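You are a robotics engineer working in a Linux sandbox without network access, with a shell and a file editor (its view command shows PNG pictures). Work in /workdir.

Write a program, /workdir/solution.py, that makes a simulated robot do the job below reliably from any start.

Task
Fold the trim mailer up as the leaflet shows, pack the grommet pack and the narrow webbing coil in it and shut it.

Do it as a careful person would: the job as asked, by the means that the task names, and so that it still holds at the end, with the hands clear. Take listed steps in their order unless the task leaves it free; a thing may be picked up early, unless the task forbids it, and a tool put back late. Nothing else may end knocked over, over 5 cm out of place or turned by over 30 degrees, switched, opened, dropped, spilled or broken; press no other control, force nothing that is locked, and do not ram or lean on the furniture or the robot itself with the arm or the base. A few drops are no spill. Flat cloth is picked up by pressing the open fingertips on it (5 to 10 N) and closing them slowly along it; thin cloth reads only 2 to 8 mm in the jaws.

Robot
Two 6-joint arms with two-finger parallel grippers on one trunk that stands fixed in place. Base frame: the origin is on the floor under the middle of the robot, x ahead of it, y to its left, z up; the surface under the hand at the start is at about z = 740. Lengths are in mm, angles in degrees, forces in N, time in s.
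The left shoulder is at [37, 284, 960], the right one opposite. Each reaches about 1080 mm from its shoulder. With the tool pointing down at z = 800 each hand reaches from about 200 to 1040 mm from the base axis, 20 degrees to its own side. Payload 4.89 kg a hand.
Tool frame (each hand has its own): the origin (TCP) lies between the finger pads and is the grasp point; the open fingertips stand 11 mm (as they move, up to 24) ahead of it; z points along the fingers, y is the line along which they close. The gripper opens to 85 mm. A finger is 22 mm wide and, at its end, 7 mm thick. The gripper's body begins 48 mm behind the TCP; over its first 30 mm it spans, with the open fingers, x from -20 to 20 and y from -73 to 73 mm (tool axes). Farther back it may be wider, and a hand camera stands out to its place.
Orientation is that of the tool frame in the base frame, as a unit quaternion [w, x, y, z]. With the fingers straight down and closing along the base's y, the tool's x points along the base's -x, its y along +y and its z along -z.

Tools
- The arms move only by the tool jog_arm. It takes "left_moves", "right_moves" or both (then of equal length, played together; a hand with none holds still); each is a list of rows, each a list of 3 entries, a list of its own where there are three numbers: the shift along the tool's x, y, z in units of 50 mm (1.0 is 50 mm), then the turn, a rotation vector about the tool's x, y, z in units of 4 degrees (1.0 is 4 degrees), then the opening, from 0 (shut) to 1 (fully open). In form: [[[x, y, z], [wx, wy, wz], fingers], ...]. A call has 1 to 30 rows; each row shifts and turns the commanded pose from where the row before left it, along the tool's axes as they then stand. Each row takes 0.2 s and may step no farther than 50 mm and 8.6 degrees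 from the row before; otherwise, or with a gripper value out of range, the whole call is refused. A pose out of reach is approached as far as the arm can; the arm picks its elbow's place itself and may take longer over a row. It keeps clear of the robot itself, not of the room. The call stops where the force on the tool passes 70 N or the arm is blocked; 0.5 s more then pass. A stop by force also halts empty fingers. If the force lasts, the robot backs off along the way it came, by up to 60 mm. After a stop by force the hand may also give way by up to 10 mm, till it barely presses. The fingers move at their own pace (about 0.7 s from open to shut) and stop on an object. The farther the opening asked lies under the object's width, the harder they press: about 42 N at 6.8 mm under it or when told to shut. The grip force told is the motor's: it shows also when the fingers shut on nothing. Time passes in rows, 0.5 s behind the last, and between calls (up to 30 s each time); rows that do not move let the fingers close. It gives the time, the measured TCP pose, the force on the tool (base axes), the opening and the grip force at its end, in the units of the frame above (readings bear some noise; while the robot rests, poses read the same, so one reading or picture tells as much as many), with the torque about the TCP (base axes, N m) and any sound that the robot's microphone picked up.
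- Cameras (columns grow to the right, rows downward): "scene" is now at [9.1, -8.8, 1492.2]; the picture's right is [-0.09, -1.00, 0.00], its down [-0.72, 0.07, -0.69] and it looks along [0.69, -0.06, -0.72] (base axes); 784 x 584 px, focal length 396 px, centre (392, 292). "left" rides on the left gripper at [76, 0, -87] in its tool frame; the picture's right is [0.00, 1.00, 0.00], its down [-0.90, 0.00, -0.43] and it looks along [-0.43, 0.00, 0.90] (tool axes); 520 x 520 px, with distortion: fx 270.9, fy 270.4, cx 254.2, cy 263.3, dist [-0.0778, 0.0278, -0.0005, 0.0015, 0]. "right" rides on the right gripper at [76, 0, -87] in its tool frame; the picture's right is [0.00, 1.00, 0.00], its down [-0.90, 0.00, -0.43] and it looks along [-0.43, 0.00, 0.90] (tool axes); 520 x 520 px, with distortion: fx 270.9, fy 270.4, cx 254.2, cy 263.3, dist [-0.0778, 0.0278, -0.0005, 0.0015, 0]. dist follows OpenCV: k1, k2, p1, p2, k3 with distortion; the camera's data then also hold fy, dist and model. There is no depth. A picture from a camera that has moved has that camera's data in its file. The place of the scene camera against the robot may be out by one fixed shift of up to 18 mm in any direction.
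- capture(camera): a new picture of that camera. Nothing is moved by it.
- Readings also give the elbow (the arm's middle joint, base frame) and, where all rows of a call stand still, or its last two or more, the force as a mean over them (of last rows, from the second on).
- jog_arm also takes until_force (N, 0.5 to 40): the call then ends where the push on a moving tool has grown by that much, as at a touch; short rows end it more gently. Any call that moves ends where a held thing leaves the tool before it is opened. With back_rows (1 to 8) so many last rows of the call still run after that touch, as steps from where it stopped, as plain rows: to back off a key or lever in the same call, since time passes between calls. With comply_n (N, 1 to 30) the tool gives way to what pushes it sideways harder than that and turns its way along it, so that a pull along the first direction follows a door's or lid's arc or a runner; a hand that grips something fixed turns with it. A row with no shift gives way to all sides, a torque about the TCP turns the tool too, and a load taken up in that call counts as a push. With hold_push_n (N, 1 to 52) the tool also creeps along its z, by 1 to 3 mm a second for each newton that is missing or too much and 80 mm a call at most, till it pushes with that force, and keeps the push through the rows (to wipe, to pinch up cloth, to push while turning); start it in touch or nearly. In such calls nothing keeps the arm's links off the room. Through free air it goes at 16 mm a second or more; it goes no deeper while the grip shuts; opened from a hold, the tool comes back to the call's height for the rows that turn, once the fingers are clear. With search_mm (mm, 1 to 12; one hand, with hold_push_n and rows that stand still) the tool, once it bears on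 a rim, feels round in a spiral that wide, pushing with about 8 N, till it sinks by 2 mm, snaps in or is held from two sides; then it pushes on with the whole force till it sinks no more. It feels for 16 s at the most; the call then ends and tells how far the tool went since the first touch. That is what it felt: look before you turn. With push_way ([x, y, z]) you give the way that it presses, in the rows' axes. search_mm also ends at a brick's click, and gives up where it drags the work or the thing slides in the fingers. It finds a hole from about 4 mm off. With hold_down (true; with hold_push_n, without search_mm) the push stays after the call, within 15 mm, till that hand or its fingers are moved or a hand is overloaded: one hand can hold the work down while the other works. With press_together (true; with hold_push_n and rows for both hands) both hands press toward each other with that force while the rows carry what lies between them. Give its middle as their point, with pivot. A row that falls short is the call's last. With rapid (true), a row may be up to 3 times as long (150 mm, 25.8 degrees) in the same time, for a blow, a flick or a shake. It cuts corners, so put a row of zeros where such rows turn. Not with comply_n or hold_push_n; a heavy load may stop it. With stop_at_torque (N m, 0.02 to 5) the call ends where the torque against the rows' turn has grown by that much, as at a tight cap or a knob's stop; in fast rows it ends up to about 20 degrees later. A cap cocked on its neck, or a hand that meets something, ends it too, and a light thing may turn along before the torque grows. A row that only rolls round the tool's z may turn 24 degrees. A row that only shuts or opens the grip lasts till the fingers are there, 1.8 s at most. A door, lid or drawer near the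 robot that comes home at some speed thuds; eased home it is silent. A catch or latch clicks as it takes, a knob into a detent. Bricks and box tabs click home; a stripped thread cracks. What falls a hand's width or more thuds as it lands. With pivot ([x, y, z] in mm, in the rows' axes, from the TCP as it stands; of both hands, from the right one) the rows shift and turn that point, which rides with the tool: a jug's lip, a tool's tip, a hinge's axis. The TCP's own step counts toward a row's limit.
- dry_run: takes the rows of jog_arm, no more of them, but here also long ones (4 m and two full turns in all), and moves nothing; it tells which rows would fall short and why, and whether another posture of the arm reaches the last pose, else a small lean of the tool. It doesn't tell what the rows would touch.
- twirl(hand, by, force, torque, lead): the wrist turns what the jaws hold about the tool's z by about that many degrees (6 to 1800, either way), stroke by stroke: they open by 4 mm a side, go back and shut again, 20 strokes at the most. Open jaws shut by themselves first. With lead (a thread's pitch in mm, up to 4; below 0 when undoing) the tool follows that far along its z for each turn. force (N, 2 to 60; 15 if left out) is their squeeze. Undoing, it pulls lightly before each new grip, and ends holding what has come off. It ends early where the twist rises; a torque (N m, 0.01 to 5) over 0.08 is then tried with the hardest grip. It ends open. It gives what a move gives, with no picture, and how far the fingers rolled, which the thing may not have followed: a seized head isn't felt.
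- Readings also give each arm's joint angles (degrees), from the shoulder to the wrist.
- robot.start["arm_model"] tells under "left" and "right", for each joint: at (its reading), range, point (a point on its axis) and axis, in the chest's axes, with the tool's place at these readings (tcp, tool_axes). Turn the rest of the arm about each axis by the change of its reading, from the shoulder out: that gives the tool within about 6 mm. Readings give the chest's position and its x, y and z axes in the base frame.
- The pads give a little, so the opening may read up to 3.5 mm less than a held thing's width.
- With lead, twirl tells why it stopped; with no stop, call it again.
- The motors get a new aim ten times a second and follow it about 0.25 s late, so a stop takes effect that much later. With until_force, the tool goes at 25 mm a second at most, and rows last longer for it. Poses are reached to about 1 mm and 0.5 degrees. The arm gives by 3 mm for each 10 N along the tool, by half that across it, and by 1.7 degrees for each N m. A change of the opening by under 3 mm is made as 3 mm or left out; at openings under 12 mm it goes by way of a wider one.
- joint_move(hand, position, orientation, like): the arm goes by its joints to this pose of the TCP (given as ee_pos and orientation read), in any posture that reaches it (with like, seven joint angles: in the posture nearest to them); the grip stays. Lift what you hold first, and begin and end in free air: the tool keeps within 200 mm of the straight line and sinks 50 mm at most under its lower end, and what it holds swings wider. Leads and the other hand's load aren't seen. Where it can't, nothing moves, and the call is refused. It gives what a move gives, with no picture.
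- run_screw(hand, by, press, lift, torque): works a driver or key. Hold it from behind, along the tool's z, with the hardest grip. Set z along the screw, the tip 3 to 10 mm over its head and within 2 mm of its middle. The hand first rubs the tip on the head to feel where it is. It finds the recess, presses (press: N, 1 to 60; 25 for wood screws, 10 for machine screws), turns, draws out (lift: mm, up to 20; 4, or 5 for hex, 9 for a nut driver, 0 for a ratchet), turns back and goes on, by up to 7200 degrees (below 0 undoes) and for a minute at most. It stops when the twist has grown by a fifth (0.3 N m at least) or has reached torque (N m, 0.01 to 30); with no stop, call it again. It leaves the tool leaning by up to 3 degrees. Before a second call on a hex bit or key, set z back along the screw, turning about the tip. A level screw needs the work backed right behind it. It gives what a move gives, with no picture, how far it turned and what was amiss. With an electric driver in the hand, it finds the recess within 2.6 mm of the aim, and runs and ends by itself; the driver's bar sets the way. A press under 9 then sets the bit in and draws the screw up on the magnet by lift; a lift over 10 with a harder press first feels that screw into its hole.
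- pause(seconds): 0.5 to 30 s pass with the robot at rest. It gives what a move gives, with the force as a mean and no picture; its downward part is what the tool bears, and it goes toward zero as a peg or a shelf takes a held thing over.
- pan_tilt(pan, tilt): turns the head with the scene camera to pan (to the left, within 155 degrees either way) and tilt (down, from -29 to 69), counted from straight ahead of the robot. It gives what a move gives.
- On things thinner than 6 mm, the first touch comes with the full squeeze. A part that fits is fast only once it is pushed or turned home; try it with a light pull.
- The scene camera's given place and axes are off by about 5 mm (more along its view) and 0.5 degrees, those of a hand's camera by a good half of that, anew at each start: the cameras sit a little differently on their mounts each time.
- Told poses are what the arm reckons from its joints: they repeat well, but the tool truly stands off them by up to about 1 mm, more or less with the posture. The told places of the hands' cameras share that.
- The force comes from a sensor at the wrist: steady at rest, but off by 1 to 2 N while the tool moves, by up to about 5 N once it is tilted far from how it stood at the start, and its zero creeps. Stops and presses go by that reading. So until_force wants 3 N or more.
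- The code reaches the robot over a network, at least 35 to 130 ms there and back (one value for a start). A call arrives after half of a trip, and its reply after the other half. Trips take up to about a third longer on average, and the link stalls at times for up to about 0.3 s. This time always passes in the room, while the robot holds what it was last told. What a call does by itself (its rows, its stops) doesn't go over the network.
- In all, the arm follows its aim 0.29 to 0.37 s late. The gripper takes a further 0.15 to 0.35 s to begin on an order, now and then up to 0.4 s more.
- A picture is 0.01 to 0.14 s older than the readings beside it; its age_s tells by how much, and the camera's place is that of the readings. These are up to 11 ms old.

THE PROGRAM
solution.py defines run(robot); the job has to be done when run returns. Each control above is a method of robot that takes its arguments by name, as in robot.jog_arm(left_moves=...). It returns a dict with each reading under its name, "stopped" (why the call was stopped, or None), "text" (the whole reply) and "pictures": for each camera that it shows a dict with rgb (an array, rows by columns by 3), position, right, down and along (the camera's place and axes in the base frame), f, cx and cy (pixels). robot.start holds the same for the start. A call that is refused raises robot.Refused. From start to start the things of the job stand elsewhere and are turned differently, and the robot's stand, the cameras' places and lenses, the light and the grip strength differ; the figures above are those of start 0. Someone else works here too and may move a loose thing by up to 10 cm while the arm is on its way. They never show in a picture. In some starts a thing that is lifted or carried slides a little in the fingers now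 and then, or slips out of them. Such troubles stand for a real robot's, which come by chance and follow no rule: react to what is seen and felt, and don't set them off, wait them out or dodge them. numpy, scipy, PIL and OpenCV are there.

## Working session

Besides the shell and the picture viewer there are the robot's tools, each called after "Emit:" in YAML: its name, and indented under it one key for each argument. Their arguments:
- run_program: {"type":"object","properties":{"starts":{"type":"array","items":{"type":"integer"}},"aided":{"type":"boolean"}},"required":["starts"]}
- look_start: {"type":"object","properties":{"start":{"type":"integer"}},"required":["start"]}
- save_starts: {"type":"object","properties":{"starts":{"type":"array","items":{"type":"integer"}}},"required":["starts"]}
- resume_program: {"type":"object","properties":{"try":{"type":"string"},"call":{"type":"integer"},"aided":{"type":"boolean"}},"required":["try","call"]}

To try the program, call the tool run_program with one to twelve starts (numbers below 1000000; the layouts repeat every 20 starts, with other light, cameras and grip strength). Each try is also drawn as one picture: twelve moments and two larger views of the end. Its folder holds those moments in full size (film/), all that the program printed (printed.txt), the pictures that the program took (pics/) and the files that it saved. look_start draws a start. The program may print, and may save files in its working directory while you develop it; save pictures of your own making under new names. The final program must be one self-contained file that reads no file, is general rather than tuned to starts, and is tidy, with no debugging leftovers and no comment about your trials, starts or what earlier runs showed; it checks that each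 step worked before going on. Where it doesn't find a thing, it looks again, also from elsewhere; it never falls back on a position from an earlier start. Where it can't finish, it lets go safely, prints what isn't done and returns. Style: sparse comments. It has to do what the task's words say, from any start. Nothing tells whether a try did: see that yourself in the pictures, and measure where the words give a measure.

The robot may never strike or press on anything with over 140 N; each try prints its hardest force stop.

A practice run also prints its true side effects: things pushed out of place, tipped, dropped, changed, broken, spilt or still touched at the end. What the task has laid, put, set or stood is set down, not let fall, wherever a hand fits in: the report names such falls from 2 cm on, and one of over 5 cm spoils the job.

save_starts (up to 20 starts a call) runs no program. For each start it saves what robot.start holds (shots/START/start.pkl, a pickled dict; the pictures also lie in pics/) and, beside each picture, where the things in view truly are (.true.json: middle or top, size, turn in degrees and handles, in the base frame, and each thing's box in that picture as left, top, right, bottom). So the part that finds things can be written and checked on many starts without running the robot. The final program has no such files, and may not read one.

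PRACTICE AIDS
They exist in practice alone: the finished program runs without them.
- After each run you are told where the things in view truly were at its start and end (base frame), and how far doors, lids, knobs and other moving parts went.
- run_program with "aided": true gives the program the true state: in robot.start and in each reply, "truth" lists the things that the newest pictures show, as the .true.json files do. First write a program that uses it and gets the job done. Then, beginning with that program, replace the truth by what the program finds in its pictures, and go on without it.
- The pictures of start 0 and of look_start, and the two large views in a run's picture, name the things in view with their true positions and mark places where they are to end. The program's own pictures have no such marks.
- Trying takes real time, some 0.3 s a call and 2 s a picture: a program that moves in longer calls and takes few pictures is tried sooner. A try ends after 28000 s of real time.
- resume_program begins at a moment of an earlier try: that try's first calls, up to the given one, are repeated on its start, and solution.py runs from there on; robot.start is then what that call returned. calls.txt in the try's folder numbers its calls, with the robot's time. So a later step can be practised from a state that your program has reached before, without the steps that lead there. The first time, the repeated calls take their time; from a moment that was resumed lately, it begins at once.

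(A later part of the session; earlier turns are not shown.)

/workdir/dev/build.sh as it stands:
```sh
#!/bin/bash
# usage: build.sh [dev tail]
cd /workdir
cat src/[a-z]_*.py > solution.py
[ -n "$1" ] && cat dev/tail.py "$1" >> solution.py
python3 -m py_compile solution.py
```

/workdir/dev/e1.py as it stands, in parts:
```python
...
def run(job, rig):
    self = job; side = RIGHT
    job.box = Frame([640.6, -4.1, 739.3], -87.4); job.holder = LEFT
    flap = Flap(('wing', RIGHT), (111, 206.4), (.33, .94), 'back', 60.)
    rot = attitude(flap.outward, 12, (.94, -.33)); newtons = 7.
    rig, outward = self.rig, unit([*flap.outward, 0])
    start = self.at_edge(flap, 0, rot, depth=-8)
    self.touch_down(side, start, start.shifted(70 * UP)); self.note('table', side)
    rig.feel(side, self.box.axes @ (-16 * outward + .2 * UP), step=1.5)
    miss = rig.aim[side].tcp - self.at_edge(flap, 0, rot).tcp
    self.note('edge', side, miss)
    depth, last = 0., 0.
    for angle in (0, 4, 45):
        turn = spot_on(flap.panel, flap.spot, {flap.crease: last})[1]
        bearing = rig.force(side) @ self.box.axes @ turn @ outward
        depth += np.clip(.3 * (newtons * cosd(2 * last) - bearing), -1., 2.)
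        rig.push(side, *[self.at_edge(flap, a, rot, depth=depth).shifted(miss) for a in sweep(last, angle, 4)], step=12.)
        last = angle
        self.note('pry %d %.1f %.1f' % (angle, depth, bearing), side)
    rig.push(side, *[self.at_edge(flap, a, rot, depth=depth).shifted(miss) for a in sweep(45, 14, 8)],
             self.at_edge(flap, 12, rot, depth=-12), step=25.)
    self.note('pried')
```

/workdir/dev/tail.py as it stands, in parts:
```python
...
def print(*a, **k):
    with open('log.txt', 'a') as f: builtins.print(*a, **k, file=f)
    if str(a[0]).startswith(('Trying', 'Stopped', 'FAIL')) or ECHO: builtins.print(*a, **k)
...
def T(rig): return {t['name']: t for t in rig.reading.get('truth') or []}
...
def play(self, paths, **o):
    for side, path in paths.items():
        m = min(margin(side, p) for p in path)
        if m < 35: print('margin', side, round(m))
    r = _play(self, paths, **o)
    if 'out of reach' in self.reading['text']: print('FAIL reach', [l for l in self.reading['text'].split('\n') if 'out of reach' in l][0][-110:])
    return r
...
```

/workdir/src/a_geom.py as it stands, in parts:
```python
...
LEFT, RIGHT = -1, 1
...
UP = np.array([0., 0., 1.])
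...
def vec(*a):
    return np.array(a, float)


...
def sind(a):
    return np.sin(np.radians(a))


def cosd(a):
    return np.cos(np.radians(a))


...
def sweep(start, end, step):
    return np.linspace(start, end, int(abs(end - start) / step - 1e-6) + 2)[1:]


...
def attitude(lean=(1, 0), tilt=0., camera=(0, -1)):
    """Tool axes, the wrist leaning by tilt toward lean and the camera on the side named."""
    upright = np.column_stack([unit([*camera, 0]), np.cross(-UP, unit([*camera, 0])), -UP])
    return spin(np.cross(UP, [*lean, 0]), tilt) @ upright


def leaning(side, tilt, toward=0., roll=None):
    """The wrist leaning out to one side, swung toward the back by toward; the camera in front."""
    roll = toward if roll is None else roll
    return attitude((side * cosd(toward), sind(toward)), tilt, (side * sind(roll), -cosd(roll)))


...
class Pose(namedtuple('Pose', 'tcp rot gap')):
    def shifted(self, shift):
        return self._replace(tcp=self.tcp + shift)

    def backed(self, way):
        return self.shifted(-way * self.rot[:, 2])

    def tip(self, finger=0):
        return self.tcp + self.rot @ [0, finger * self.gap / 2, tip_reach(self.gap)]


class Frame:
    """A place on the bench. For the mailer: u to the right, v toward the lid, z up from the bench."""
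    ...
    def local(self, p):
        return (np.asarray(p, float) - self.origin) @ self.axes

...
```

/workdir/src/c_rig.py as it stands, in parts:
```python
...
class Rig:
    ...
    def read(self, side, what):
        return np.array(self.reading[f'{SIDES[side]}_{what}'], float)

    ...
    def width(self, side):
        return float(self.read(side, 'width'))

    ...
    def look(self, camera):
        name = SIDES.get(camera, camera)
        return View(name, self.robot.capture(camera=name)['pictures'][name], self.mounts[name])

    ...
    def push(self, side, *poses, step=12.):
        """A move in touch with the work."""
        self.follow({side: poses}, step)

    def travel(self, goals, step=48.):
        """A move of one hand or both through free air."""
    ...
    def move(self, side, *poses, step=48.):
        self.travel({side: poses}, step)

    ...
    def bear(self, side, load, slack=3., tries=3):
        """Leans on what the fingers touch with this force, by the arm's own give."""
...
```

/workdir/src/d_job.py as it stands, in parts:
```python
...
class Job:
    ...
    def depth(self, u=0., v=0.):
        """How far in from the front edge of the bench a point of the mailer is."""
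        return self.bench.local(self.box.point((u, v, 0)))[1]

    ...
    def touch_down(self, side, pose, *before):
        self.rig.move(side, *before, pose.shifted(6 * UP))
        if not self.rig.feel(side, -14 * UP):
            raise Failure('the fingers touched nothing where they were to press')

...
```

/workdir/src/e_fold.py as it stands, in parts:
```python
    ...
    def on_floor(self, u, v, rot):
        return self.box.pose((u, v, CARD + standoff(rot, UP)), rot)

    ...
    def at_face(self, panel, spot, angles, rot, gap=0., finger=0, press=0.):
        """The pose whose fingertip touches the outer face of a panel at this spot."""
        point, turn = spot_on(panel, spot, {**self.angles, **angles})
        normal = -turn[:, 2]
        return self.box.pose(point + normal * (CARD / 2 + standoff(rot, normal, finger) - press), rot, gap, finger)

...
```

Emit:
resume_program:
  try: "049_start200"
  call: 46
  aided: true

```text
start 200: the program ran to its end; ended at 76 s after 7 calls; force stops 0; side effects: to box is still touched; picture: runs/052_start200/film.png
truly, at the start (base frame, mm): trim mailer middle [695.0, -43.0, 741.0], turned -82.0 degrees; grommet pack middle [831.0, -257.0, 748.0], turned -155.0 degrees; trim mailer inside top [699.0, -43.0, 743.0], turned -82.0 degrees; narrow webbing coil middle [815.0, 198.0, 748.0], turned -17.0 degrees; trim mailer right inner wall middle [722.0, -228.0, 741.0], turned to 0.0 degrees (shut 90.0, open 0.0); trim mailer right wall top middle [718.0, -197.0, 741.0], turned to 0.0 degrees (shut 90.0, open 0.0); trim mailer left front ear middle [596.0, 58.0, 741.0], turned to -0.0 degrees (shut 90.0, open 0.0); trim mailer right front ear middle [628.0, -169.0, 741.0], turned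 to -0.0 degrees (shut 90.0, open 0.0); trim mailer right outer wall middle [713.0, -164.0, 741.0], turned to -0.0 degrees (shut 90.0, open 0.0); trim mailer left inner wall middle [669.0, 141.0, 741.0], turned to 0.0 degrees (shut 90.0, open 0.0); trim mailer left wall top middle [673.0, 110.0, 741.0], turned to 0.0 degrees (shut 90.0, open 0.0); trim mailer left outer wall middle [678.0, 78.0, 741.0], turned to -0.0 degrees (shut 90.0, open 0.0); trim mailer right back ear middle [795.0, -145.0, 741.0], turned to 0.0 degrees (shut 90.0, open 0.0); trim mailer front wall middle [611.0, -55.0, 741.0], turned to 0.0 degrees (shut 90.0, open 0.0); trim mailer left back ear middle [762.0, 82.0, 741.0], turned to 0.0 degrees (shut 90.0, open 0.0); trim mailer right lid wing middle [879.0, -121.0, 741.0], turned to 0.0 degrees (shut 90.0, open 0.0)
truly, at the end (base frame, mm): trim mailer middle [642.0, -4.0, 748.0], turned -87.0 degrees; grommet pack middle [743.0, -370.0, 748.0], turned -89.0 degrees; trim mailer inside top [646.0, -4.0, 750.0], turned -87.0 degrees; narrow webbing coil middle [815.0, 198.0, 748.0], turned -17.0 degrees; trim mailer front wall middle [557.0, -8.0, 742.0], turned to 6.8 degrees (shut 90.0, open 0.0); trim mailer right lid wing middle [817.0, -98.0, 758.0], turned to 23.5 degrees (shut 90.0, open 0.0); trim mailer right front ear middle [564.0, -123.0, 741.0], turned to 0.4 degrees (shut 90.0, open 0.0); trim mailer right back ear middle [731.0, -115.0, 758.0], turned to -0.0 degrees (shut 90.0, open 0.0); trim mailer lid middle [809.0, 3.0, 751.0], turned to -18.7 degrees (shut 90.0, open 0.0); trim mailer right outer wall middle [647.0, -127.0, 749.0], turned to 2.3 degrees (shut 90.0, open 0.0); trim mailer left front ear middle [553.0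, 107.0, 742.0], turned to 0.0 degrees (shut 90.0, open 0.0); trim mailer tuck flap middle [888.0, 7.0, 738.0], turned to 9.5 degrees (shut 90.0, open 0.0); trim mailer back wall middle [727.0, 0.0, 759.0], turned to 0.1 degrees (shut 90.0, open 0.0); trim mailer left outer wall middle [637.0, 118.0, 749.0], turned to -0.4 degrees (shut 90.0, open 0.0); trim mailer right wall top middle [649.0, -159.0, 750.0], turned to 0.0 degrees (shut 90.0, open 0.0); trim mailer left wall top middle [635.0, 151.0, 749.0], turned to 0.0 degrees (shut 90.0, open 0.0)
truly, parts that move: trim mailer right inner wall turns from 90 (shut) to 0 (open) degrees: 0 at the start, 0 to 0 on the way, 0 at the end; trim mailer right wall top turns from 90 (shut) to 0 (open) degrees: 0 at the start, 0 to 0 on the way, 0 at the end; trim mailer left front ear turns from 90 (shut) to 0 (open) degrees: -0 at the start, -0 to -0 on the way, 0 at the end; trim mailer right front ear turns from 90 (shut) to 0 (open) degrees: -0 at the start, -0 to 0.4 on the way, 0.4 at the end; trim mailer right outer wall turns from 90 (shut) to 0 (open) degrees: -0 at the start, -0 to 2.3 on the way, 2.3 at the end; trim mailer left inner wall turns from 90 (shut) to 0 (open) degrees: 0 at the start, 0 to 0 on the way, 0 at the end; trim mailer left wall top turns from 90 (shut) to 0 (open) degrees: 0 at the start, 0 to 0 on the way, 0 at the end; trim mailer left outer wall turns from 90 (shut) to 0 (open) degrees: -0 at the start, -0.4 to -0 on the way, -0.4 at the end
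 66.5 table |  | 641,-4 y-87 | L(-1,-2,32) R(1,0,1) [103.3 186.9   7.6]  stopped in row 6 (right hand): the force on the to
 68.6 edge [ 1.3  0.1 -0.4] |  | 641,-4 y-87 | L(-1,-2,33) R(0,2,1) [101.2 180.1   7.1]  stopped in row 8 (right hand): the force on the to
 69.5 pry 0 1.4 2.2 |  | 641,-4 y-87 | L(-2,-3,32) R(-0,5,1) [101.1 179.8   7.4]  
 70.3 pry 4 2.3 4.2 | B=2 lid=2 Rlidwg=2 | 641,-4 y-87 | L(-2,-3,33) R(0,6,-1) [101.4 179.1  17.6]  
 74.0 pry 45 2.6 5.9 | F=7 lid=-18 Rlidwg=24 Ro=2 | 642,-4 y-87 t7 | L(1,-2,35) R(0,-0,-0) [100.5 135.1 110.7]  
 75.7 pried | F=7 lid=-19 Rlidwg=24 Ro=2 tuck=10 | 642,-4 y-87 t7 | L(1,-2,32) R(0,-0,-1)
```

```bash
cd /workdir; ls runs/052_start200/film; cat dev/sh.py
```

```text
00_0s.png
01_7s.png
02_16s.png
03_28s.png
04_33s.png
05_38s.png
06_44s.png
07_50s.png
08_56s.png
09_69s.png
10_74s.png
11_76s.png
import sys
exec(open('/workdir/dev/v.py').read())
d=sorted(glob.glob('/workdir/runs/%s*'%sys.argv[1]))[0]
ps=sorted(glob.glob(d+'/pics/*.png'),key=lambda p:int(p.split('/')[-1].split('_')[0]))
if len(sys.argv)>2: ps=eval('ps['+sys.argv[2]+']')
print([p.split('/')[-1] for p in ps])
ims=[np.array(Image.open(p).convert('RGB')) for p in ps]
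sheet([i if i.shape[1]==520 else i[40:560,132:652] for i in ims],3)
```

View /workdir/runs/052_start200/film.png

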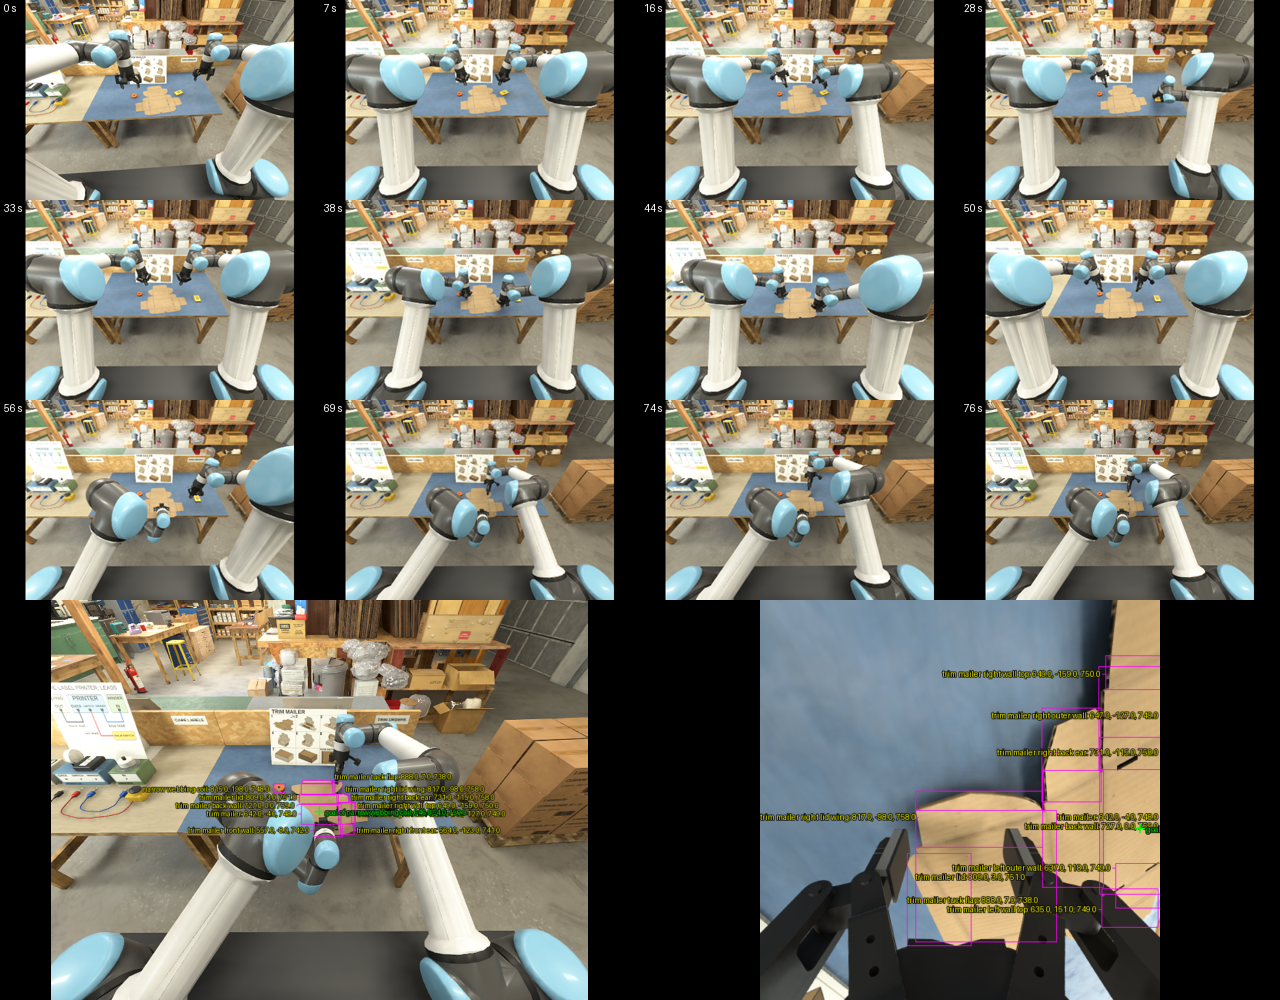

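```bash
cd /workdir; python3 - <<'E'
s=open('dev/e1.py').read()
s=s.replace("(0, 4, 45)","(0, 4, 10, 16, 20, 22, 24, 26, 28, 30, 33)")
s=s.replace("""        self.note('pry %d %.1f %.1f' % (angle, depth, bearing), side)
""","""        self.note('pry %d %.1f %.1f w%.1f' % (angle, depth, bearing, rig.width(side)), side)
        if angle in (16, 22, 26): rig.look(side); rig.look('scene')
        if angle > 10 and T(rig)['trim mailer back wall']['now'] < 3: print(rig.reading['text'][-500:]); return
""")
open('dev/e1.py','w').write(s)
E
dev/build.sh dev/e1.py
```

```text
(no output)
```

Emit:
resume_program:
  try: "049_start200"
  call: 46
  aided: true

```text
start 200: the program ran to its end; ended at 76 s after 17 calls; force stops 0; side effects: to box is still touched; picture: runs/053_start200/film.png
truly, at the start (base frame, mm): trim mailer middle [695.0, -43.0, 741.0], turned -82.0 degrees; grommet pack middle [831.0, -257.0, 748.0], turned -155.0 degrees; trim mailer inside top [699.0, -43.0, 743.0], turned -82.0 degrees; narrow webbing coil middle [815.0, 198.0, 748.0], turned -17.0 degrees; trim mailer right inner wall middle [722.0, -228.0, 741.0], turned to 0.0 degrees (shut 90.0, open 0.0); trim mailer right wall top middle [718.0, -197.0, 741.0], turned to 0.0 degrees (shut 90.0, open 0.0); trim mailer left front ear middle [596.0, 58.0, 741.0], turned to -0.0 degrees (shut 90.0, open 0.0); trim mailer right front ear middle [628.0, -169.0, 741.0], turned to -0.0 degrees (shut 90.0, open 0.0); trim mailer right outer wall middle [713.0, -164.0, 741.0], turned to -0.0 degrees (shut 90.0, open 0.0); trim mailer left inner wall middle [669.0, 141.0, 741.0], turned to 0.0 degrees (shut 90.0, open 0.0); trim mailer left wall top middle [673.0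, 110.0, 741.0], turned to 0.0 degrees (shut 90.0, open 0.0); trim mailer left outer wall middle [678.0, 78.0, 741.0], turned to -0.0 degrees (shut 90.0, open 0.0); trim mailer right back ear middle [795.0, -145.0, 741.0], turned to 0.0 degrees (shut 90.0, open 0.0); trim mailer front wall middle [611.0, -55.0, 741.0], turned to 0.0 degrees (shut 90.0, open 0.0); trim mailer left back ear middle [762.0, 82.0, 741.0], turned to 0.0 degrees (shut 90.0, open 0.0); trim mailer right lid wing middle [879.0, -121.0, 741.0], turned to 0.0 degrees (shut 90.0, open 0.0)
truly, at the end (base frame, mm): trim mailer middle [641.0, -4.0, 741.0], turned -87.0 degrees; trim mailer inside top [645.0, -4.0, 743.0], turned -87.0 degrees; narrow webbing coil middle [815.0, 198.0, 748.0], turned -17.0 degrees; trim mailer front wall middle [556.0, -8.0, 742.0], turned to 0.3 degrees (shut 90.0, open 0.0); trim mailer right lid wing middle [817.0, -99.0, 742.0], turned to 0.6 degrees (shut 90.0, open 0.0); trim mailer right front ear middle [563.0, -123.0, 742.0], turned to 0.0 degrees (shut 90.0, open 0.0); trim mailer right back ear middle [731.0, -114.0, 742.0], turned to 0.0 degrees (shut 90.0, open 0.0); trim mailer right outer wall middle [647.0, -126.0, 742.0], turned to 0.0 degrees (shut 90.0, open 0.0); trim mailer left front ear middle [551.0, 107.0, 742.0], turned to 0.0 degrees (shut 90.0, open 0.0); trim mailer lid middle [810.0, 5.0, 742.0], turned to 0.4 degrees (shut 90.0, open 0.0); trim mailer left outer wall middle [635.0, 118.0, 742.0], turned to 0.0 degrees (shut 90.0, open 0.0); trim mailer back wall middle [727.0, 0.0, 742.0], turned to -0.0 degrees (shut 90.0, open 0.0); trim mailer right wall top middle [649.0, -159.0, 742.0], turned to 0.0 degrees (shut 90.0, open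 0.0); trim mailer tuck flap middle [891.0, 9.0, 742.0], turned to -0.3 degrees (shut 90.0, open 0.0); trim mailer left wall top middle [634.0, 151.0, 742.0], turned to 0.0 degrees (shut 90.0, open 0.0); trim mailer right inner wall middle [651.0, -190.0, 742.0], turned to 0.0 degrees (shut 90.0, open 0.0)
truly, parts that move: trim mailer right inner wall turns from 90 (shut) to 0 (open) degrees: 0 at the start, 0 to 0 on the way, 0 at the end; trim mailer right wall top turns from 90 (shut) to 0 (open) degrees: 0 at the start, 0 to 0 on the way, 0 at the end; trim mailer left front ear turns from 90 (shut) to 0 (open) degrees: -0 at the start, -0 to -0 on the way, 0 at the end; trim mailer right front ear turns from 90 (shut) to 0 (open) degrees: -0 at the start, -0 to -0 on the way, 0 at the end; trim mailer right outer wall turns from 90 (shut) to 0 (open) degrees: -0 at the start, -0 to -0 on the way, 0 at the end; trim mailer left inner wall turns from 90 (shut) to 0 (open) degrees: 0 at the start, 0 to 0 on the way, 0 at the end; trim mailer left wall top turns from 90 (shut) to 0 (open) degrees: 0 at the start, 0 to 0 on the way, 0 at the end; trim mailer left outer wall turns from 90 (shut) to 0 (open) degrees: -0 at the start, -0 to -0 on the way, 0 at the end
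 66.4 table |  | 641,-4 y-87 | L(1,-2,32) R(-0,0,1) [103.8 186.2   7.2]  stopped in row 6 (right hand): the force on the to
 68.5 edge [ 1.4 -0.2 -0.1] |  | 641,-4 y-87 | L(1,-3,33) R(0,1,1) [101.5 180.1   7.4]  stopped in row 8 (right hand): the force on the to
 69.4 pry 0 1.7 1.5 w60.5 |  | 641,-4 y-87 | L(1,-2,32) R(0,4,1) [101.8 179.8   7.6]  
 70.2 pry 4 2.6 3.9 w60.9 | B=2 lid=2 Rlidwg=2 | 641,-4 y-87 | L(1,-3,33) R(1,6,-1) [101.5 179.   17.9]  
 71.3 pry 10 2.8 6.2 w60.9 | B=6 lid=5 Rlidwg=4 | 641,-4 y-87 | L(1,-2,32) R(2,6,-1) [101.3 176.9  33. ]  
 72.3 pry 16 3.0 5.9 w60.9 | B=9 lid=9 Rlidwg=5 | 641,-4 y-87 | L(0,-3,33) R(2,6,-1) [101.3 173.3  48.2]  
 73.4 pry 20 3.1 5.7 w60.9 | B=12 lid=10 Rlidwg=5 | 641,-4 y-87 | L(0,-2,32) R(2,6,-0) [101.4 170.1  57.5]  
 74.4 pry 22 3.0 5.6 w60.5 | B=13 lid=11 Rlidwg=6 | 641,-4 y-87 | L(0,-3,32) R(3,5,-0) [101.4 168.   62.2]  
 75.4 pry 24 3.0 5.0 w60.5 | B=14 lid=12 Rlidwg=6 | 641,-4 y-87 | L(0,-2,32) R(1,4,-1) [101.6 165.6  67.7]  
 76.2 pry 26 3.2 4.0 w59.5 |  | 641,-4 y-87 | L(0,-3,32) R(0,1,-1) [100.2 161.7  71.5]  
]
right_ee_pos: [810.6, -98.0, 829.6]
right_orientation: [-0.064, -0.596, 0.796, 0.084]
right_wrist_force: [0.5, -0.7, -0.4]
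right_moment: [0.09, 0.07, -0.03]
right_width: 59.5
right_gripper_force: 0.0
right_joint angles: [12.1, 59.8, 0.0, 43.4, 92.4, 84.3, -62.1]
right_elbow: [418.0, -336.1, 1174.1]
right joints allow a turn about the tool's z of: [230.0, -110.0]
chest position: [-0.4, 0.0, 960.2]
chest axes: [[1.0, 0.0, 0.0007], [0.0, 1.0, 0.0], [-0.0007, 0.0, 1.0]]
head pan, tilt: [0.0, 45.9]
```

```bash
cd /workdir; python3 - <<'E'
s=open('dev/e1.py').read()
s=s.replace("(0, 4, 10, 16, 20, 22, 24, 26, 28, 30, 33)","(0, 2, 4.5, 8, 13, 20, 25, 30, 37, 45)").replace("newtons = 7.","newtons = 9.5").replace("newtons * cosd(2 * last)","newtons * cosd(1.5 * last)")
s=s.replace("        if angle in (16, 22, 26): rig.look(side); rig.look('scene')\n","").replace("print(rig.reading['text'][-500:]); ","")
open('dev/e1.py','w').write(s)
E
dev/build.sh dev/e1.py
```

```text
(no output)
```

Emit:
resume_program:
  try: "049_start200"
  call: 46
  aided: true

```text
start 200: the program ran to its end; ended at 78 s after 12 calls; force stops 0; side effects: to box is still touched; picture: runs/054_start200/film.png
truly, at the start (base frame, mm): trim mailer middle [695.0, -43.0, 741.0], turned -82.0 degrees; grommet pack middle [831.0, -257.0, 748.0], turned -155.0 degrees; trim mailer inside top [699.0, -43.0, 743.0], turned -82.0 degrees; narrow webbing coil middle [815.0, 198.0, 748.0], turned -17.0 degrees; trim mailer right inner wall middle [722.0, -228.0, 741.0], turned to 0.0 degrees (shut 90.0, open 0.0); trim mailer right wall top middle [718.0, -197.0, 741.0], turned to 0.0 degrees (shut 90.0, open 0.0); trim mailer left front ear middle [596.0, 58.0, 741.0], turned to -0.0 degrees (shut 90.0, open 0.0); trim mailer right front ear middle [628.0, -169.0, 741.0], turned to -0.0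 degrees (shut 90.0, open 0.0); trim mailer right outer wall middle [713.0, -164.0, 741.0], turned to -0.0 degrees (shut 90.0, open 0.0); trim mailer left inner wall middle [669.0, 141.0, 741.0], turned to 0.0 degrees (shut 90.0, open 0.0); trim mailer left wall top middle [673.0, 110.0, 741.0], turned to 0.0 degrees (shut 90.0, open 0.0); trim mailer left outer wall middle [678.0, 78.0, 741.0], turned to -0.0 degrees (shut 90.0, open 0.0); trim mailer right back ear middle [795.0, -145.0, 741.0], turned to 0.0 degrees (shut 90.0, open 0.0); trim mailer front wall middle [611.0, -55.0, 741.0], turned to 0.0 degrees (shut 90.0, open 0.0); trim mailer left back ear middle [762.0, 82.0, 741.0], turned to 0.0 degrees (shut 90.0, open 0.0); trim mailer right lid wing middle [879.0, -121.0, 741.0], turned to 0.0 degrees (shut 90.0, open 0.0)
truly, at the end (base frame, mm): trim mailer middle [641.0, -4.0, 741.0], turned -87.0 degrees; trim mailer inside top [645.0, -4.0, 743.0], turned -87.0 degrees; narrow webbing coil middle [815.0, 198.0, 748.0], turned -17.0 degrees; trim mailer front wall middle [556.0, -8.0, 742.0], turned to 0.6 degrees (shut 90.0, open 0.0); trim mailer right lid wing middle [816.0, -99.0, 746.0], turned to 0.3 degrees (shut 90.0, open 0.0); trim mailer right front ear middle [563.0, -123.0, 742.0], turned to 0.0 degrees (shut 90.0, open 0.0); trim mailer right back ear middle [731.0, -114.0, 742.0], turned to 0.0 degrees (shut 90.0, open 0.0); trim mailer right outer wall middle [647.0, -126.0, 742.0], turned to 0.1 degrees (shut 90.0, open 0.0); trim mailer left front ear middle [551.0, 107.0, 742.0], turned to 0.0 degrees (shut 90.0, open 0.0); trim mailer left outer wall middle [635.0, 118.0, 742.0], turned to 0.1 degrees (shut 90.0, open 0.0);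 trim mailer lid middle [810.0, 4.0, 746.0], turned to 3.5 degrees (shut 90.0, open 0.0); trim mailer back wall middle [727.0, 0.0, 742.0], turned to 0.7 degrees (shut 90.0, open 0.0); trim mailer right wall top middle [649.0, -159.0, 742.0], turned to 0.0 degrees (shut 90.0, open 0.0); trim mailer tuck flap middle [890.0, 8.0, 752.0], turned to 0.0 degrees (shut 90.0, open 0.0); trim mailer left wall top middle [634.0, 151.0, 742.0], turned to 0.0 degrees (shut 90.0, open 0.0); trim mailer right inner wall middle [650.0, -190.0, 742.0], turned to 0.0 degrees (shut 90.0, open 0.0)
truly, parts that move: trim mailer right inner wall turns from 90 (shut) to 0 (open) degrees: 0 at the start, 0 to 0 on the way, 0 at the end; trim mailer right wall top turns from 90 (shut) to 0 (open) degrees: 0 at the start, 0 to 0 on the way, 0 at the end; trim mailer left front ear turns from 90 (shut) to 0 (open) degrees: -0 at the start, -0 to -0 on the way, 0 at the end; trim mailer right front ear turns from 90 (shut) to 0 (open) degrees: -0 at the start, -0 to -0 on the way, 0 at the end; trim mailer right outer wall turns from 90 (shut) to 0 (open) degrees: -0 at the start, -0 to 0.1 on the way, 0.1 at the end; trim mailer left inner wall turns from 90 (shut) to 0 (open) degrees: 0 at the start, 0 to 0 on the way, 0 at the end; trim mailer left wall top turns from 90 (shut) to 0 (open) degrees: 0 at the start, 0 to 0 on the way, 0 at the end; trim mailer left outer wall turns from 90 (shut) to 0 (open) degrees: -0 at the start, -0 to 0.1 on the way, 0.1 at the end
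 66.4 table |  | 641,-4 y-87 | L(1,-2,32) R(-0,0,1) [103.8 186.2   7.2]  stopped in row 6 (right hand): the force on the to
 68.5 edge [ 1.4 -0.2 -0.1] |  | 641,-4 y-87 | L(1,-3,33) R(0,1,1) [101.5 180.1   7.4]  stopped in row 8 (right hand): the force on the to
 69.4 pry 0 2.0 1.5 w60.9 |  | 641,-4 y-87 | L(1,-3,33) R(-0,7,0) [101.5 179.3   7.5]  
 70.2 pry 2 3.0 6.1 w60.9 |  | 641,-4 y-87 | L(0,-3,33) R(1,7,-1) [101.4 179.3  13.1]  
 71.1 pry 4 3.8 7.0 w61.2 | B=2 lid=3 Rlidwg=2 | 641,-4 y-87 | L(1,-3,32) R(2,9,-0) [101.5 178.4  19.6]  
 71.9 pry 8 4.0 8.6 w60.9 | B=4 lid=5 Rlidwg=3 | 641,-4 y-87 | L(0,-3,33) R(2,8,-1) [101.6 177.4  28.1]  
 73.0 pry 13 4.3 8.1 w61.2 | B=7 lid=8 Rlidwg=5 | 641,-4 y-87 | L(0,-3,33) R(3,8,1) [101.5 174.8  40.7]  
 74.0 pry 20 4.4 8.6 w60.9 | B=11 lid=12 Rlidwg=6 | 641,-4 y-87 | L(0,-3,32) R(3,7,0) [101.3 169.4  57.7]  
 75.1 pry 25 4.8 7.1 w60.9 | B=14 lid=14 Rlidwg=7 | 641,-4 y-87 | L(1,-3,33) R(3,7,0) [101.4 164.2  69.6]  
 76.2 pry 30 5.0 6.9 w60.9 | B=17 lid=18 Rlidwg=8 | 641,-4 y-87 | L(0,-3,33) R(3,6,1) [101.2 157.7  81.2]  
 78.0 pry 37 5.0 6.5 w59.5 | lid=4 | 641,-4 y-87 | L(1,-3,33) R(0,0,-1) [100.1 146.5  94.1]
```

```bash
cd /workdir; grep -E ' (52\.7) s' runs/049_start200/calls.txt; cat > dev/e1.py <<'E'

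@guarded
def run(job, rig):
    self = job; side = RIGHT
    job.box = Frame([640.6, -4.1, 739.3], -87.4); job.bench = Frame([553.2, 0.0, 739.3], -90.14)
    def wing(tag):
        D = T(rig); print('   ', tag, D['trim mailer']['centre'], D['trim mailer']['yaw'], D.get('trim mailer right lid wing', {}).get('centre'))
    rot = attitude((0, -1), 58)
    brim = self.on_floor(-25, -101, rot)
    side_rot = leaning(RIGHT, 64, 15, -75)
    def pose(angle):
        slope = side_rot[:, 2] @ vec(0, sind(angle), -cosd(angle))
        return self.at_face(('wing', RIGHT), (111, 184), {'back': angle}, side_rot, press=-max(18 * slope, 0))
    under = pose(17)
    print('under', self.box.local(under.tip()))
    out = self.box.axes @ vec(45, 0, 0)
    rig.travel({LEFT: [brim.shifted(60 * UP), brim.shifted(5 * UP)], RIGHT: [under.shifted(out + 70 * UP), under.shifted(out)]})
    self.note('ready', RIGHT)
    lever = -self.depth(-25, -107)
    print('lever', lever)
    rig.push(LEFT, brim.shifted(-(.33 * lever + 1) * UP), step=2.)
    self.note('tipped', LEFT); wing('tipped'); rig.look(RIGHT); rig.look('scene')
    rig.push(RIGHT, under); self.note('under', RIGHT); wing('under')
    rig.push(LEFT, brim.shifted(10 * UP), step=3.); self.note('released', RIGHT); wing('rel'); rig.look(RIGHT)
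    pin = self.on_floor(10, -40, rot)
    self.touch_down(LEFT, pin.shifted(4 * UP), pin.shifted(20 * UP)); self.note('touch', LEFT)
    self.holder = LEFT
    rig.bear(LEFT, -32 * UP, slack=4., tries=2)
    rig.play({LEFT: [rig.aim[LEFT]] * 3}, hold_push_n=32., hold_down=True, push_way=(-UP @ rig.aim[LEFT].rot).tolist())
    self.note('held', LEFT); wing('held')
    for a, b in ((17, 50), (50, 90), (90, 136), (136, 60)):
        rig.push(RIGHT, *map(pose, sweep(a, b, 7)), step=25.); self.note('swung %d' % b, RIGHT)
    rig.move(RIGHT, rig.aim[RIGHT].backed(60)); self.note('left')
E
dev/build.sh dev/e1.py
```

```text
36 52.7 s jog_arm
```

Emit:
resume_program:
  try: "049_start200"
  call: 36
  aided: true

```text
start 200: the program ran to its end; ended at 78 s after 17 calls; force stops 0; side effects: to box is still touched; picture: runs/055_start200/film.png
truly, at the start (base frame, mm): trim mailer middle [695.0, -43.0, 741.0], turned -82.0 degrees; grommet pack middle [831.0, -257.0, 748.0], turned -155.0 degrees; trim mailer inside top [699.0, -43.0, 743.0], turned -82.0 degrees; narrow webbing coil middle [815.0, 198.0, 748.0], turned -17.0 degrees; trim mailer right inner wall middle [722.0, -228.0, 741.0], turned to 0.0 degrees (shut 90.0, open 0.0); trim mailer right wall top middle [718.0, -197.0, 741.0], turned to 0.0 degrees (shut 90.0, open 0.0); trim mailer left front ear middle [596.0, 58.0, 741.0], turned to -0.0 degrees (shut 90.0, open 0.0); trim mailer right front ear middle [628.0, -169.0, 741.0], turned to -0.0 degrees (shut 90.0, open 0.0); trim mailer right outer wall middle [713.0, -164.0, 741.0], turned to -0.0 degrees (shut 90.0, open 0.0); trim mailer left inner wall middle [669.0, 141.0, 741.0], turned to 0.0 degrees (shut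 90.0, open 0.0); trim mailer left wall top middle [673.0, 110.0, 741.0], turned to 0.0 degrees (shut 90.0, open 0.0); trim mailer left outer wall middle [678.0, 78.0, 741.0], turned to -0.0 degrees (shut 90.0, open 0.0); trim mailer right back ear middle [795.0, -145.0, 741.0], turned to 0.0 degrees (shut 90.0, open 0.0); trim mailer front wall middle [611.0, -55.0, 741.0], turned to 0.0 degrees (shut 90.0, open 0.0); trim mailer left back ear middle [762.0, 82.0, 741.0], turned to 0.0 degrees (shut 90.0, open 0.0); trim mailer right lid wing middle [879.0, -121.0, 741.0], turned to 0.0 degrees (shut 90.0, open 0.0)
truly, at the end (base frame, mm): trim mailer middle [641.0, -3.0, 741.0], turned -87.0 degrees; grommet pack middle [743.0, -370.0, 748.0], turned -89.0 degrees; trim mailer inside top [645.0, -3.0, 743.0], turned -87.0 degrees; narrow webbing coil middle [815.0, 198.0, 748.0], turned -17.0 degrees; trim mailer front wall middle [556.0, -8.0, 742.0], turned to 1.3 degrees (shut 90.0, open 0.0); trim mailer right lid wing middle [759.0, -100.0, 841.0], turned to 3.7 degrees (shut 90.0, open 0.0); trim mailer right front ear middle [563.0, -123.0, 742.0], turned to 0.1 degrees (shut 90.0, open 0.0); trim mailer left front ear middle [551.0, 107.0, 743.0], turned to 1.4 degrees (shut 90.0, open 0.0); trim mailer right outer wall middle [648.0, -126.0, 742.0], turned to 0.4 degrees (shut 90.0, open 0.0); trim mailer back wall middle [712.0, 0.0, 767.0], turned to 59.6 degrees (shut 90.0, open 0.0); trim mailer left outer wall middle [634.0, 119.0, 742.0], turned to 0.4 degrees (shut 90.0, open 0.0); trim mailer right back ear middle [718.0, -114.0, 765.0], turned to -0.1 degrees (shut 90.0, open 0.0); trim mailer right wall top middle [650.0, -158.0, 742.0],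 turned to 0.0 degrees (shut 90.0, open 0.0); trim mailer left wall top middle [633.0, 151.0, 742.0], turned to 0.0 degrees (shut 90.0, open 0.0); trim mailer left back ear middle [705.0, 115.0, 765.0], turned to -0.0 degrees (shut 90.0, open 0.0); trim mailer tuck flap middle [793.0, 5.0, 909.0], turned to -0.0 degrees (shut 90.0, open 0.0)
truly, parts that move: trim mailer right inner wall turns from 90 (shut) to 0 (open) degrees: 0 at the start, 0 to 0 on the way, 0 at the end; trim mailer right wall top turns from 90 (shut) to 0 (open) degrees: 0 at the start, 0 to 0 on the way, 0 at the end; trim mailer left front ear turns from 90 (shut) to 0 (open) degrees: -0 at the start, -0 to 1.7 on the way, 1.4 at the end; trim mailer right front ear turns from 90 (shut) to 0 (open) degrees: -0 at the start, -0 to 0.1 on the way, 0.1 at the end; trim mailer right outer wall turns from 90 (shut) to 0 (open) degrees: -0 at the start, -0 to 1.1 on the way, 0.4 at the end; trim mailer left inner wall turns from 90 (shut) to 0 (open) degrees: 0 at the start, 0 to 0 on the way, 0 at the end; trim mailer left wall top turns from 90 (shut) to 0 (open) degrees: 0 at the start, 0 to 0 on the way, 0 at the end; trim mailer left outer wall turns from 90 (shut) to 0 (open) degrees: -0 at the start, -0 to 1.2 on the way, 0.4 at the end
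under [111.  185.2  16.7]
 56.0 ready |  | 641,-4 y-87 | L(0,0,0) R(0,0,0) [155.6 185.6  17.2]  
lever 20.663009346076212
 58.0 tipped | F=-3 | 634,-4 y-87 t20 | L(-0,-1,4) R(-0,0,0) [ -24.9 -100.9    5.4]  
    tipped [634.0, -4.0, 775.0] -87.0 [799.0, -99.0, 836.0]
 59.7 under | F=-3 | 634,-4 y-87 t20 | L(0,-2,4) R(-1,1,0) [111.2 184.7  16.5]  
    under [634.0, -4.0, 775.0] -87.0 [799.0, -99.0, 836.0]
 61.6 released | LFe=2 Rlidwg=2 | 640,-4 y-87 t6 | L(0,0,-0) R(-0,1,0) [111.3 184.7  16.2]  
    rel [640.0, -4.0, 754.0] -87.0 [814.0, -98.0, 775.0]
 64.8 touch | B=4 F=4 lid=2 Rlidwg=5 | 641,-3 y-87 t5 | L(-0,0,2) R(-0,1,-0) [ 10.4 -40.   13.9]  stopped in row 7 (left hand): the force on the too
 68.0 held | B=9 lid=5 Rlidwg=10 | 641,-3 y-87 | L(-1,-3,32) R(-0,1,-1) [ 10.5 -39.4  12.2]  
    held [641.0, -3.0, 742.0] -87.0 [813.0, -97.0, 768.0]
 69.6 swung 50 | B=30 F=6 lid=9 Rlidwg=15 | 641,-3 y-87 t6 | L(-2,-3,33) R(1,2,-2) [111.7 151.9  86.9]  
 71.5 swung 90 | B=82 lid=8 Rlidwg=12 | 641,-3 y-87 | L(-1,-2,30) R(-1,2,-1) [111.2  68.8 128.6]  
 73.6 swung 136 | B=129 lid=7 Rlidwg=11 | 641,-3 y-87 | L(-1,-3,32) R(-0,2,1) [111.7 -27.9  99. ]  
 76.6 swung 60 | B=60 Rlidwg=4 | 641,-3 y-87 | L(-1,-3,32) R(0,1,-0) [110.8 132.8 103.5]  
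 78.5 left | B=60 Rlidwg=4 | 641,-3 y-87 | L(-1,-3,32) R(0,0,0)
```

```bash
cd /workdir; grep -B3 -A2 -m1 'Trying to roll' runs/049_start203/log.txt | cut -c1-420; grep -E '^[0-9]+ 3(1[3-9]|2[0-9])\.' runs/049_start203/calls.txt; grep -h 'Trying\|resumed' runs/049_start20[1-6]/log.txt | cut -c1-130 | sort | uniq -c
```

```text
resumed after stopped in row 13 (left hand): the held 
318.0 roll 150 | B=82 F=83 LBe=92 LFe=92 Li=84 Lo=91 Lt=68 RBe=89 RFe=91 | 591,0 y-89 | L(-4,2,-4) R(5,-7,33) [-82.   -4.6  26.2]  
resumed after stopped in row 2 (left hand): the held t
Trying to roll the left wall: stopped in row 1 (right hand): the force on the tool passed its limit at 70 N (the readings are from after the stop); the commanded pose is now the measured one.
332.3 fit [594.5   3.1] -90.1 {'lid': -7} 65 [6.9, 11.3] | LBe=86 LFe=88 Li=65 Lo=52 Lt=50 RBe=89 RFe=91 | 592,1 y-90 | L(0,0,0) R(0,0,0)   
332.3 fit [593.2   1.2] -89.7 {'lid': -7, ('outer', -1): 51, ('top', -1): 69, ('inner', -1): 33} 142 [0.1, 0.6] | LBe=86 LFe=88 Li=65 Lo=52 Lt=50 RBe=89 RFe=91 | 592,1 y-90 | L(0,0,0) R(0,0,0)   
171 313.2 s jog_arm
172 317.0 s jog_arm
173 318.0 s jog_arm
174 320.0 s jog_arm
175 321.6 s jog_arm
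176 323.1 s jog_arm
177 326.2 s jog_arm
178 328.2 s jog_arm
      4 Trying to line the blank up: the blank was not seen clearly from above.
      1 Trying to raise the back wall: stopped in row 14 (right hand): the force on the tool passed its limit at 80 N (the readings are fr
      1 Trying to roll the left wall: stopped in row 1 (right hand): the force on the tool passed its limit at 70 N (the readings are from
      2 resumed after stopped in row 13 (left hand): the held 
      6 resumed after stopped in row 2 (left hand): the held t
      1 resumed after stopped in row 2 (right hand): the held 
```

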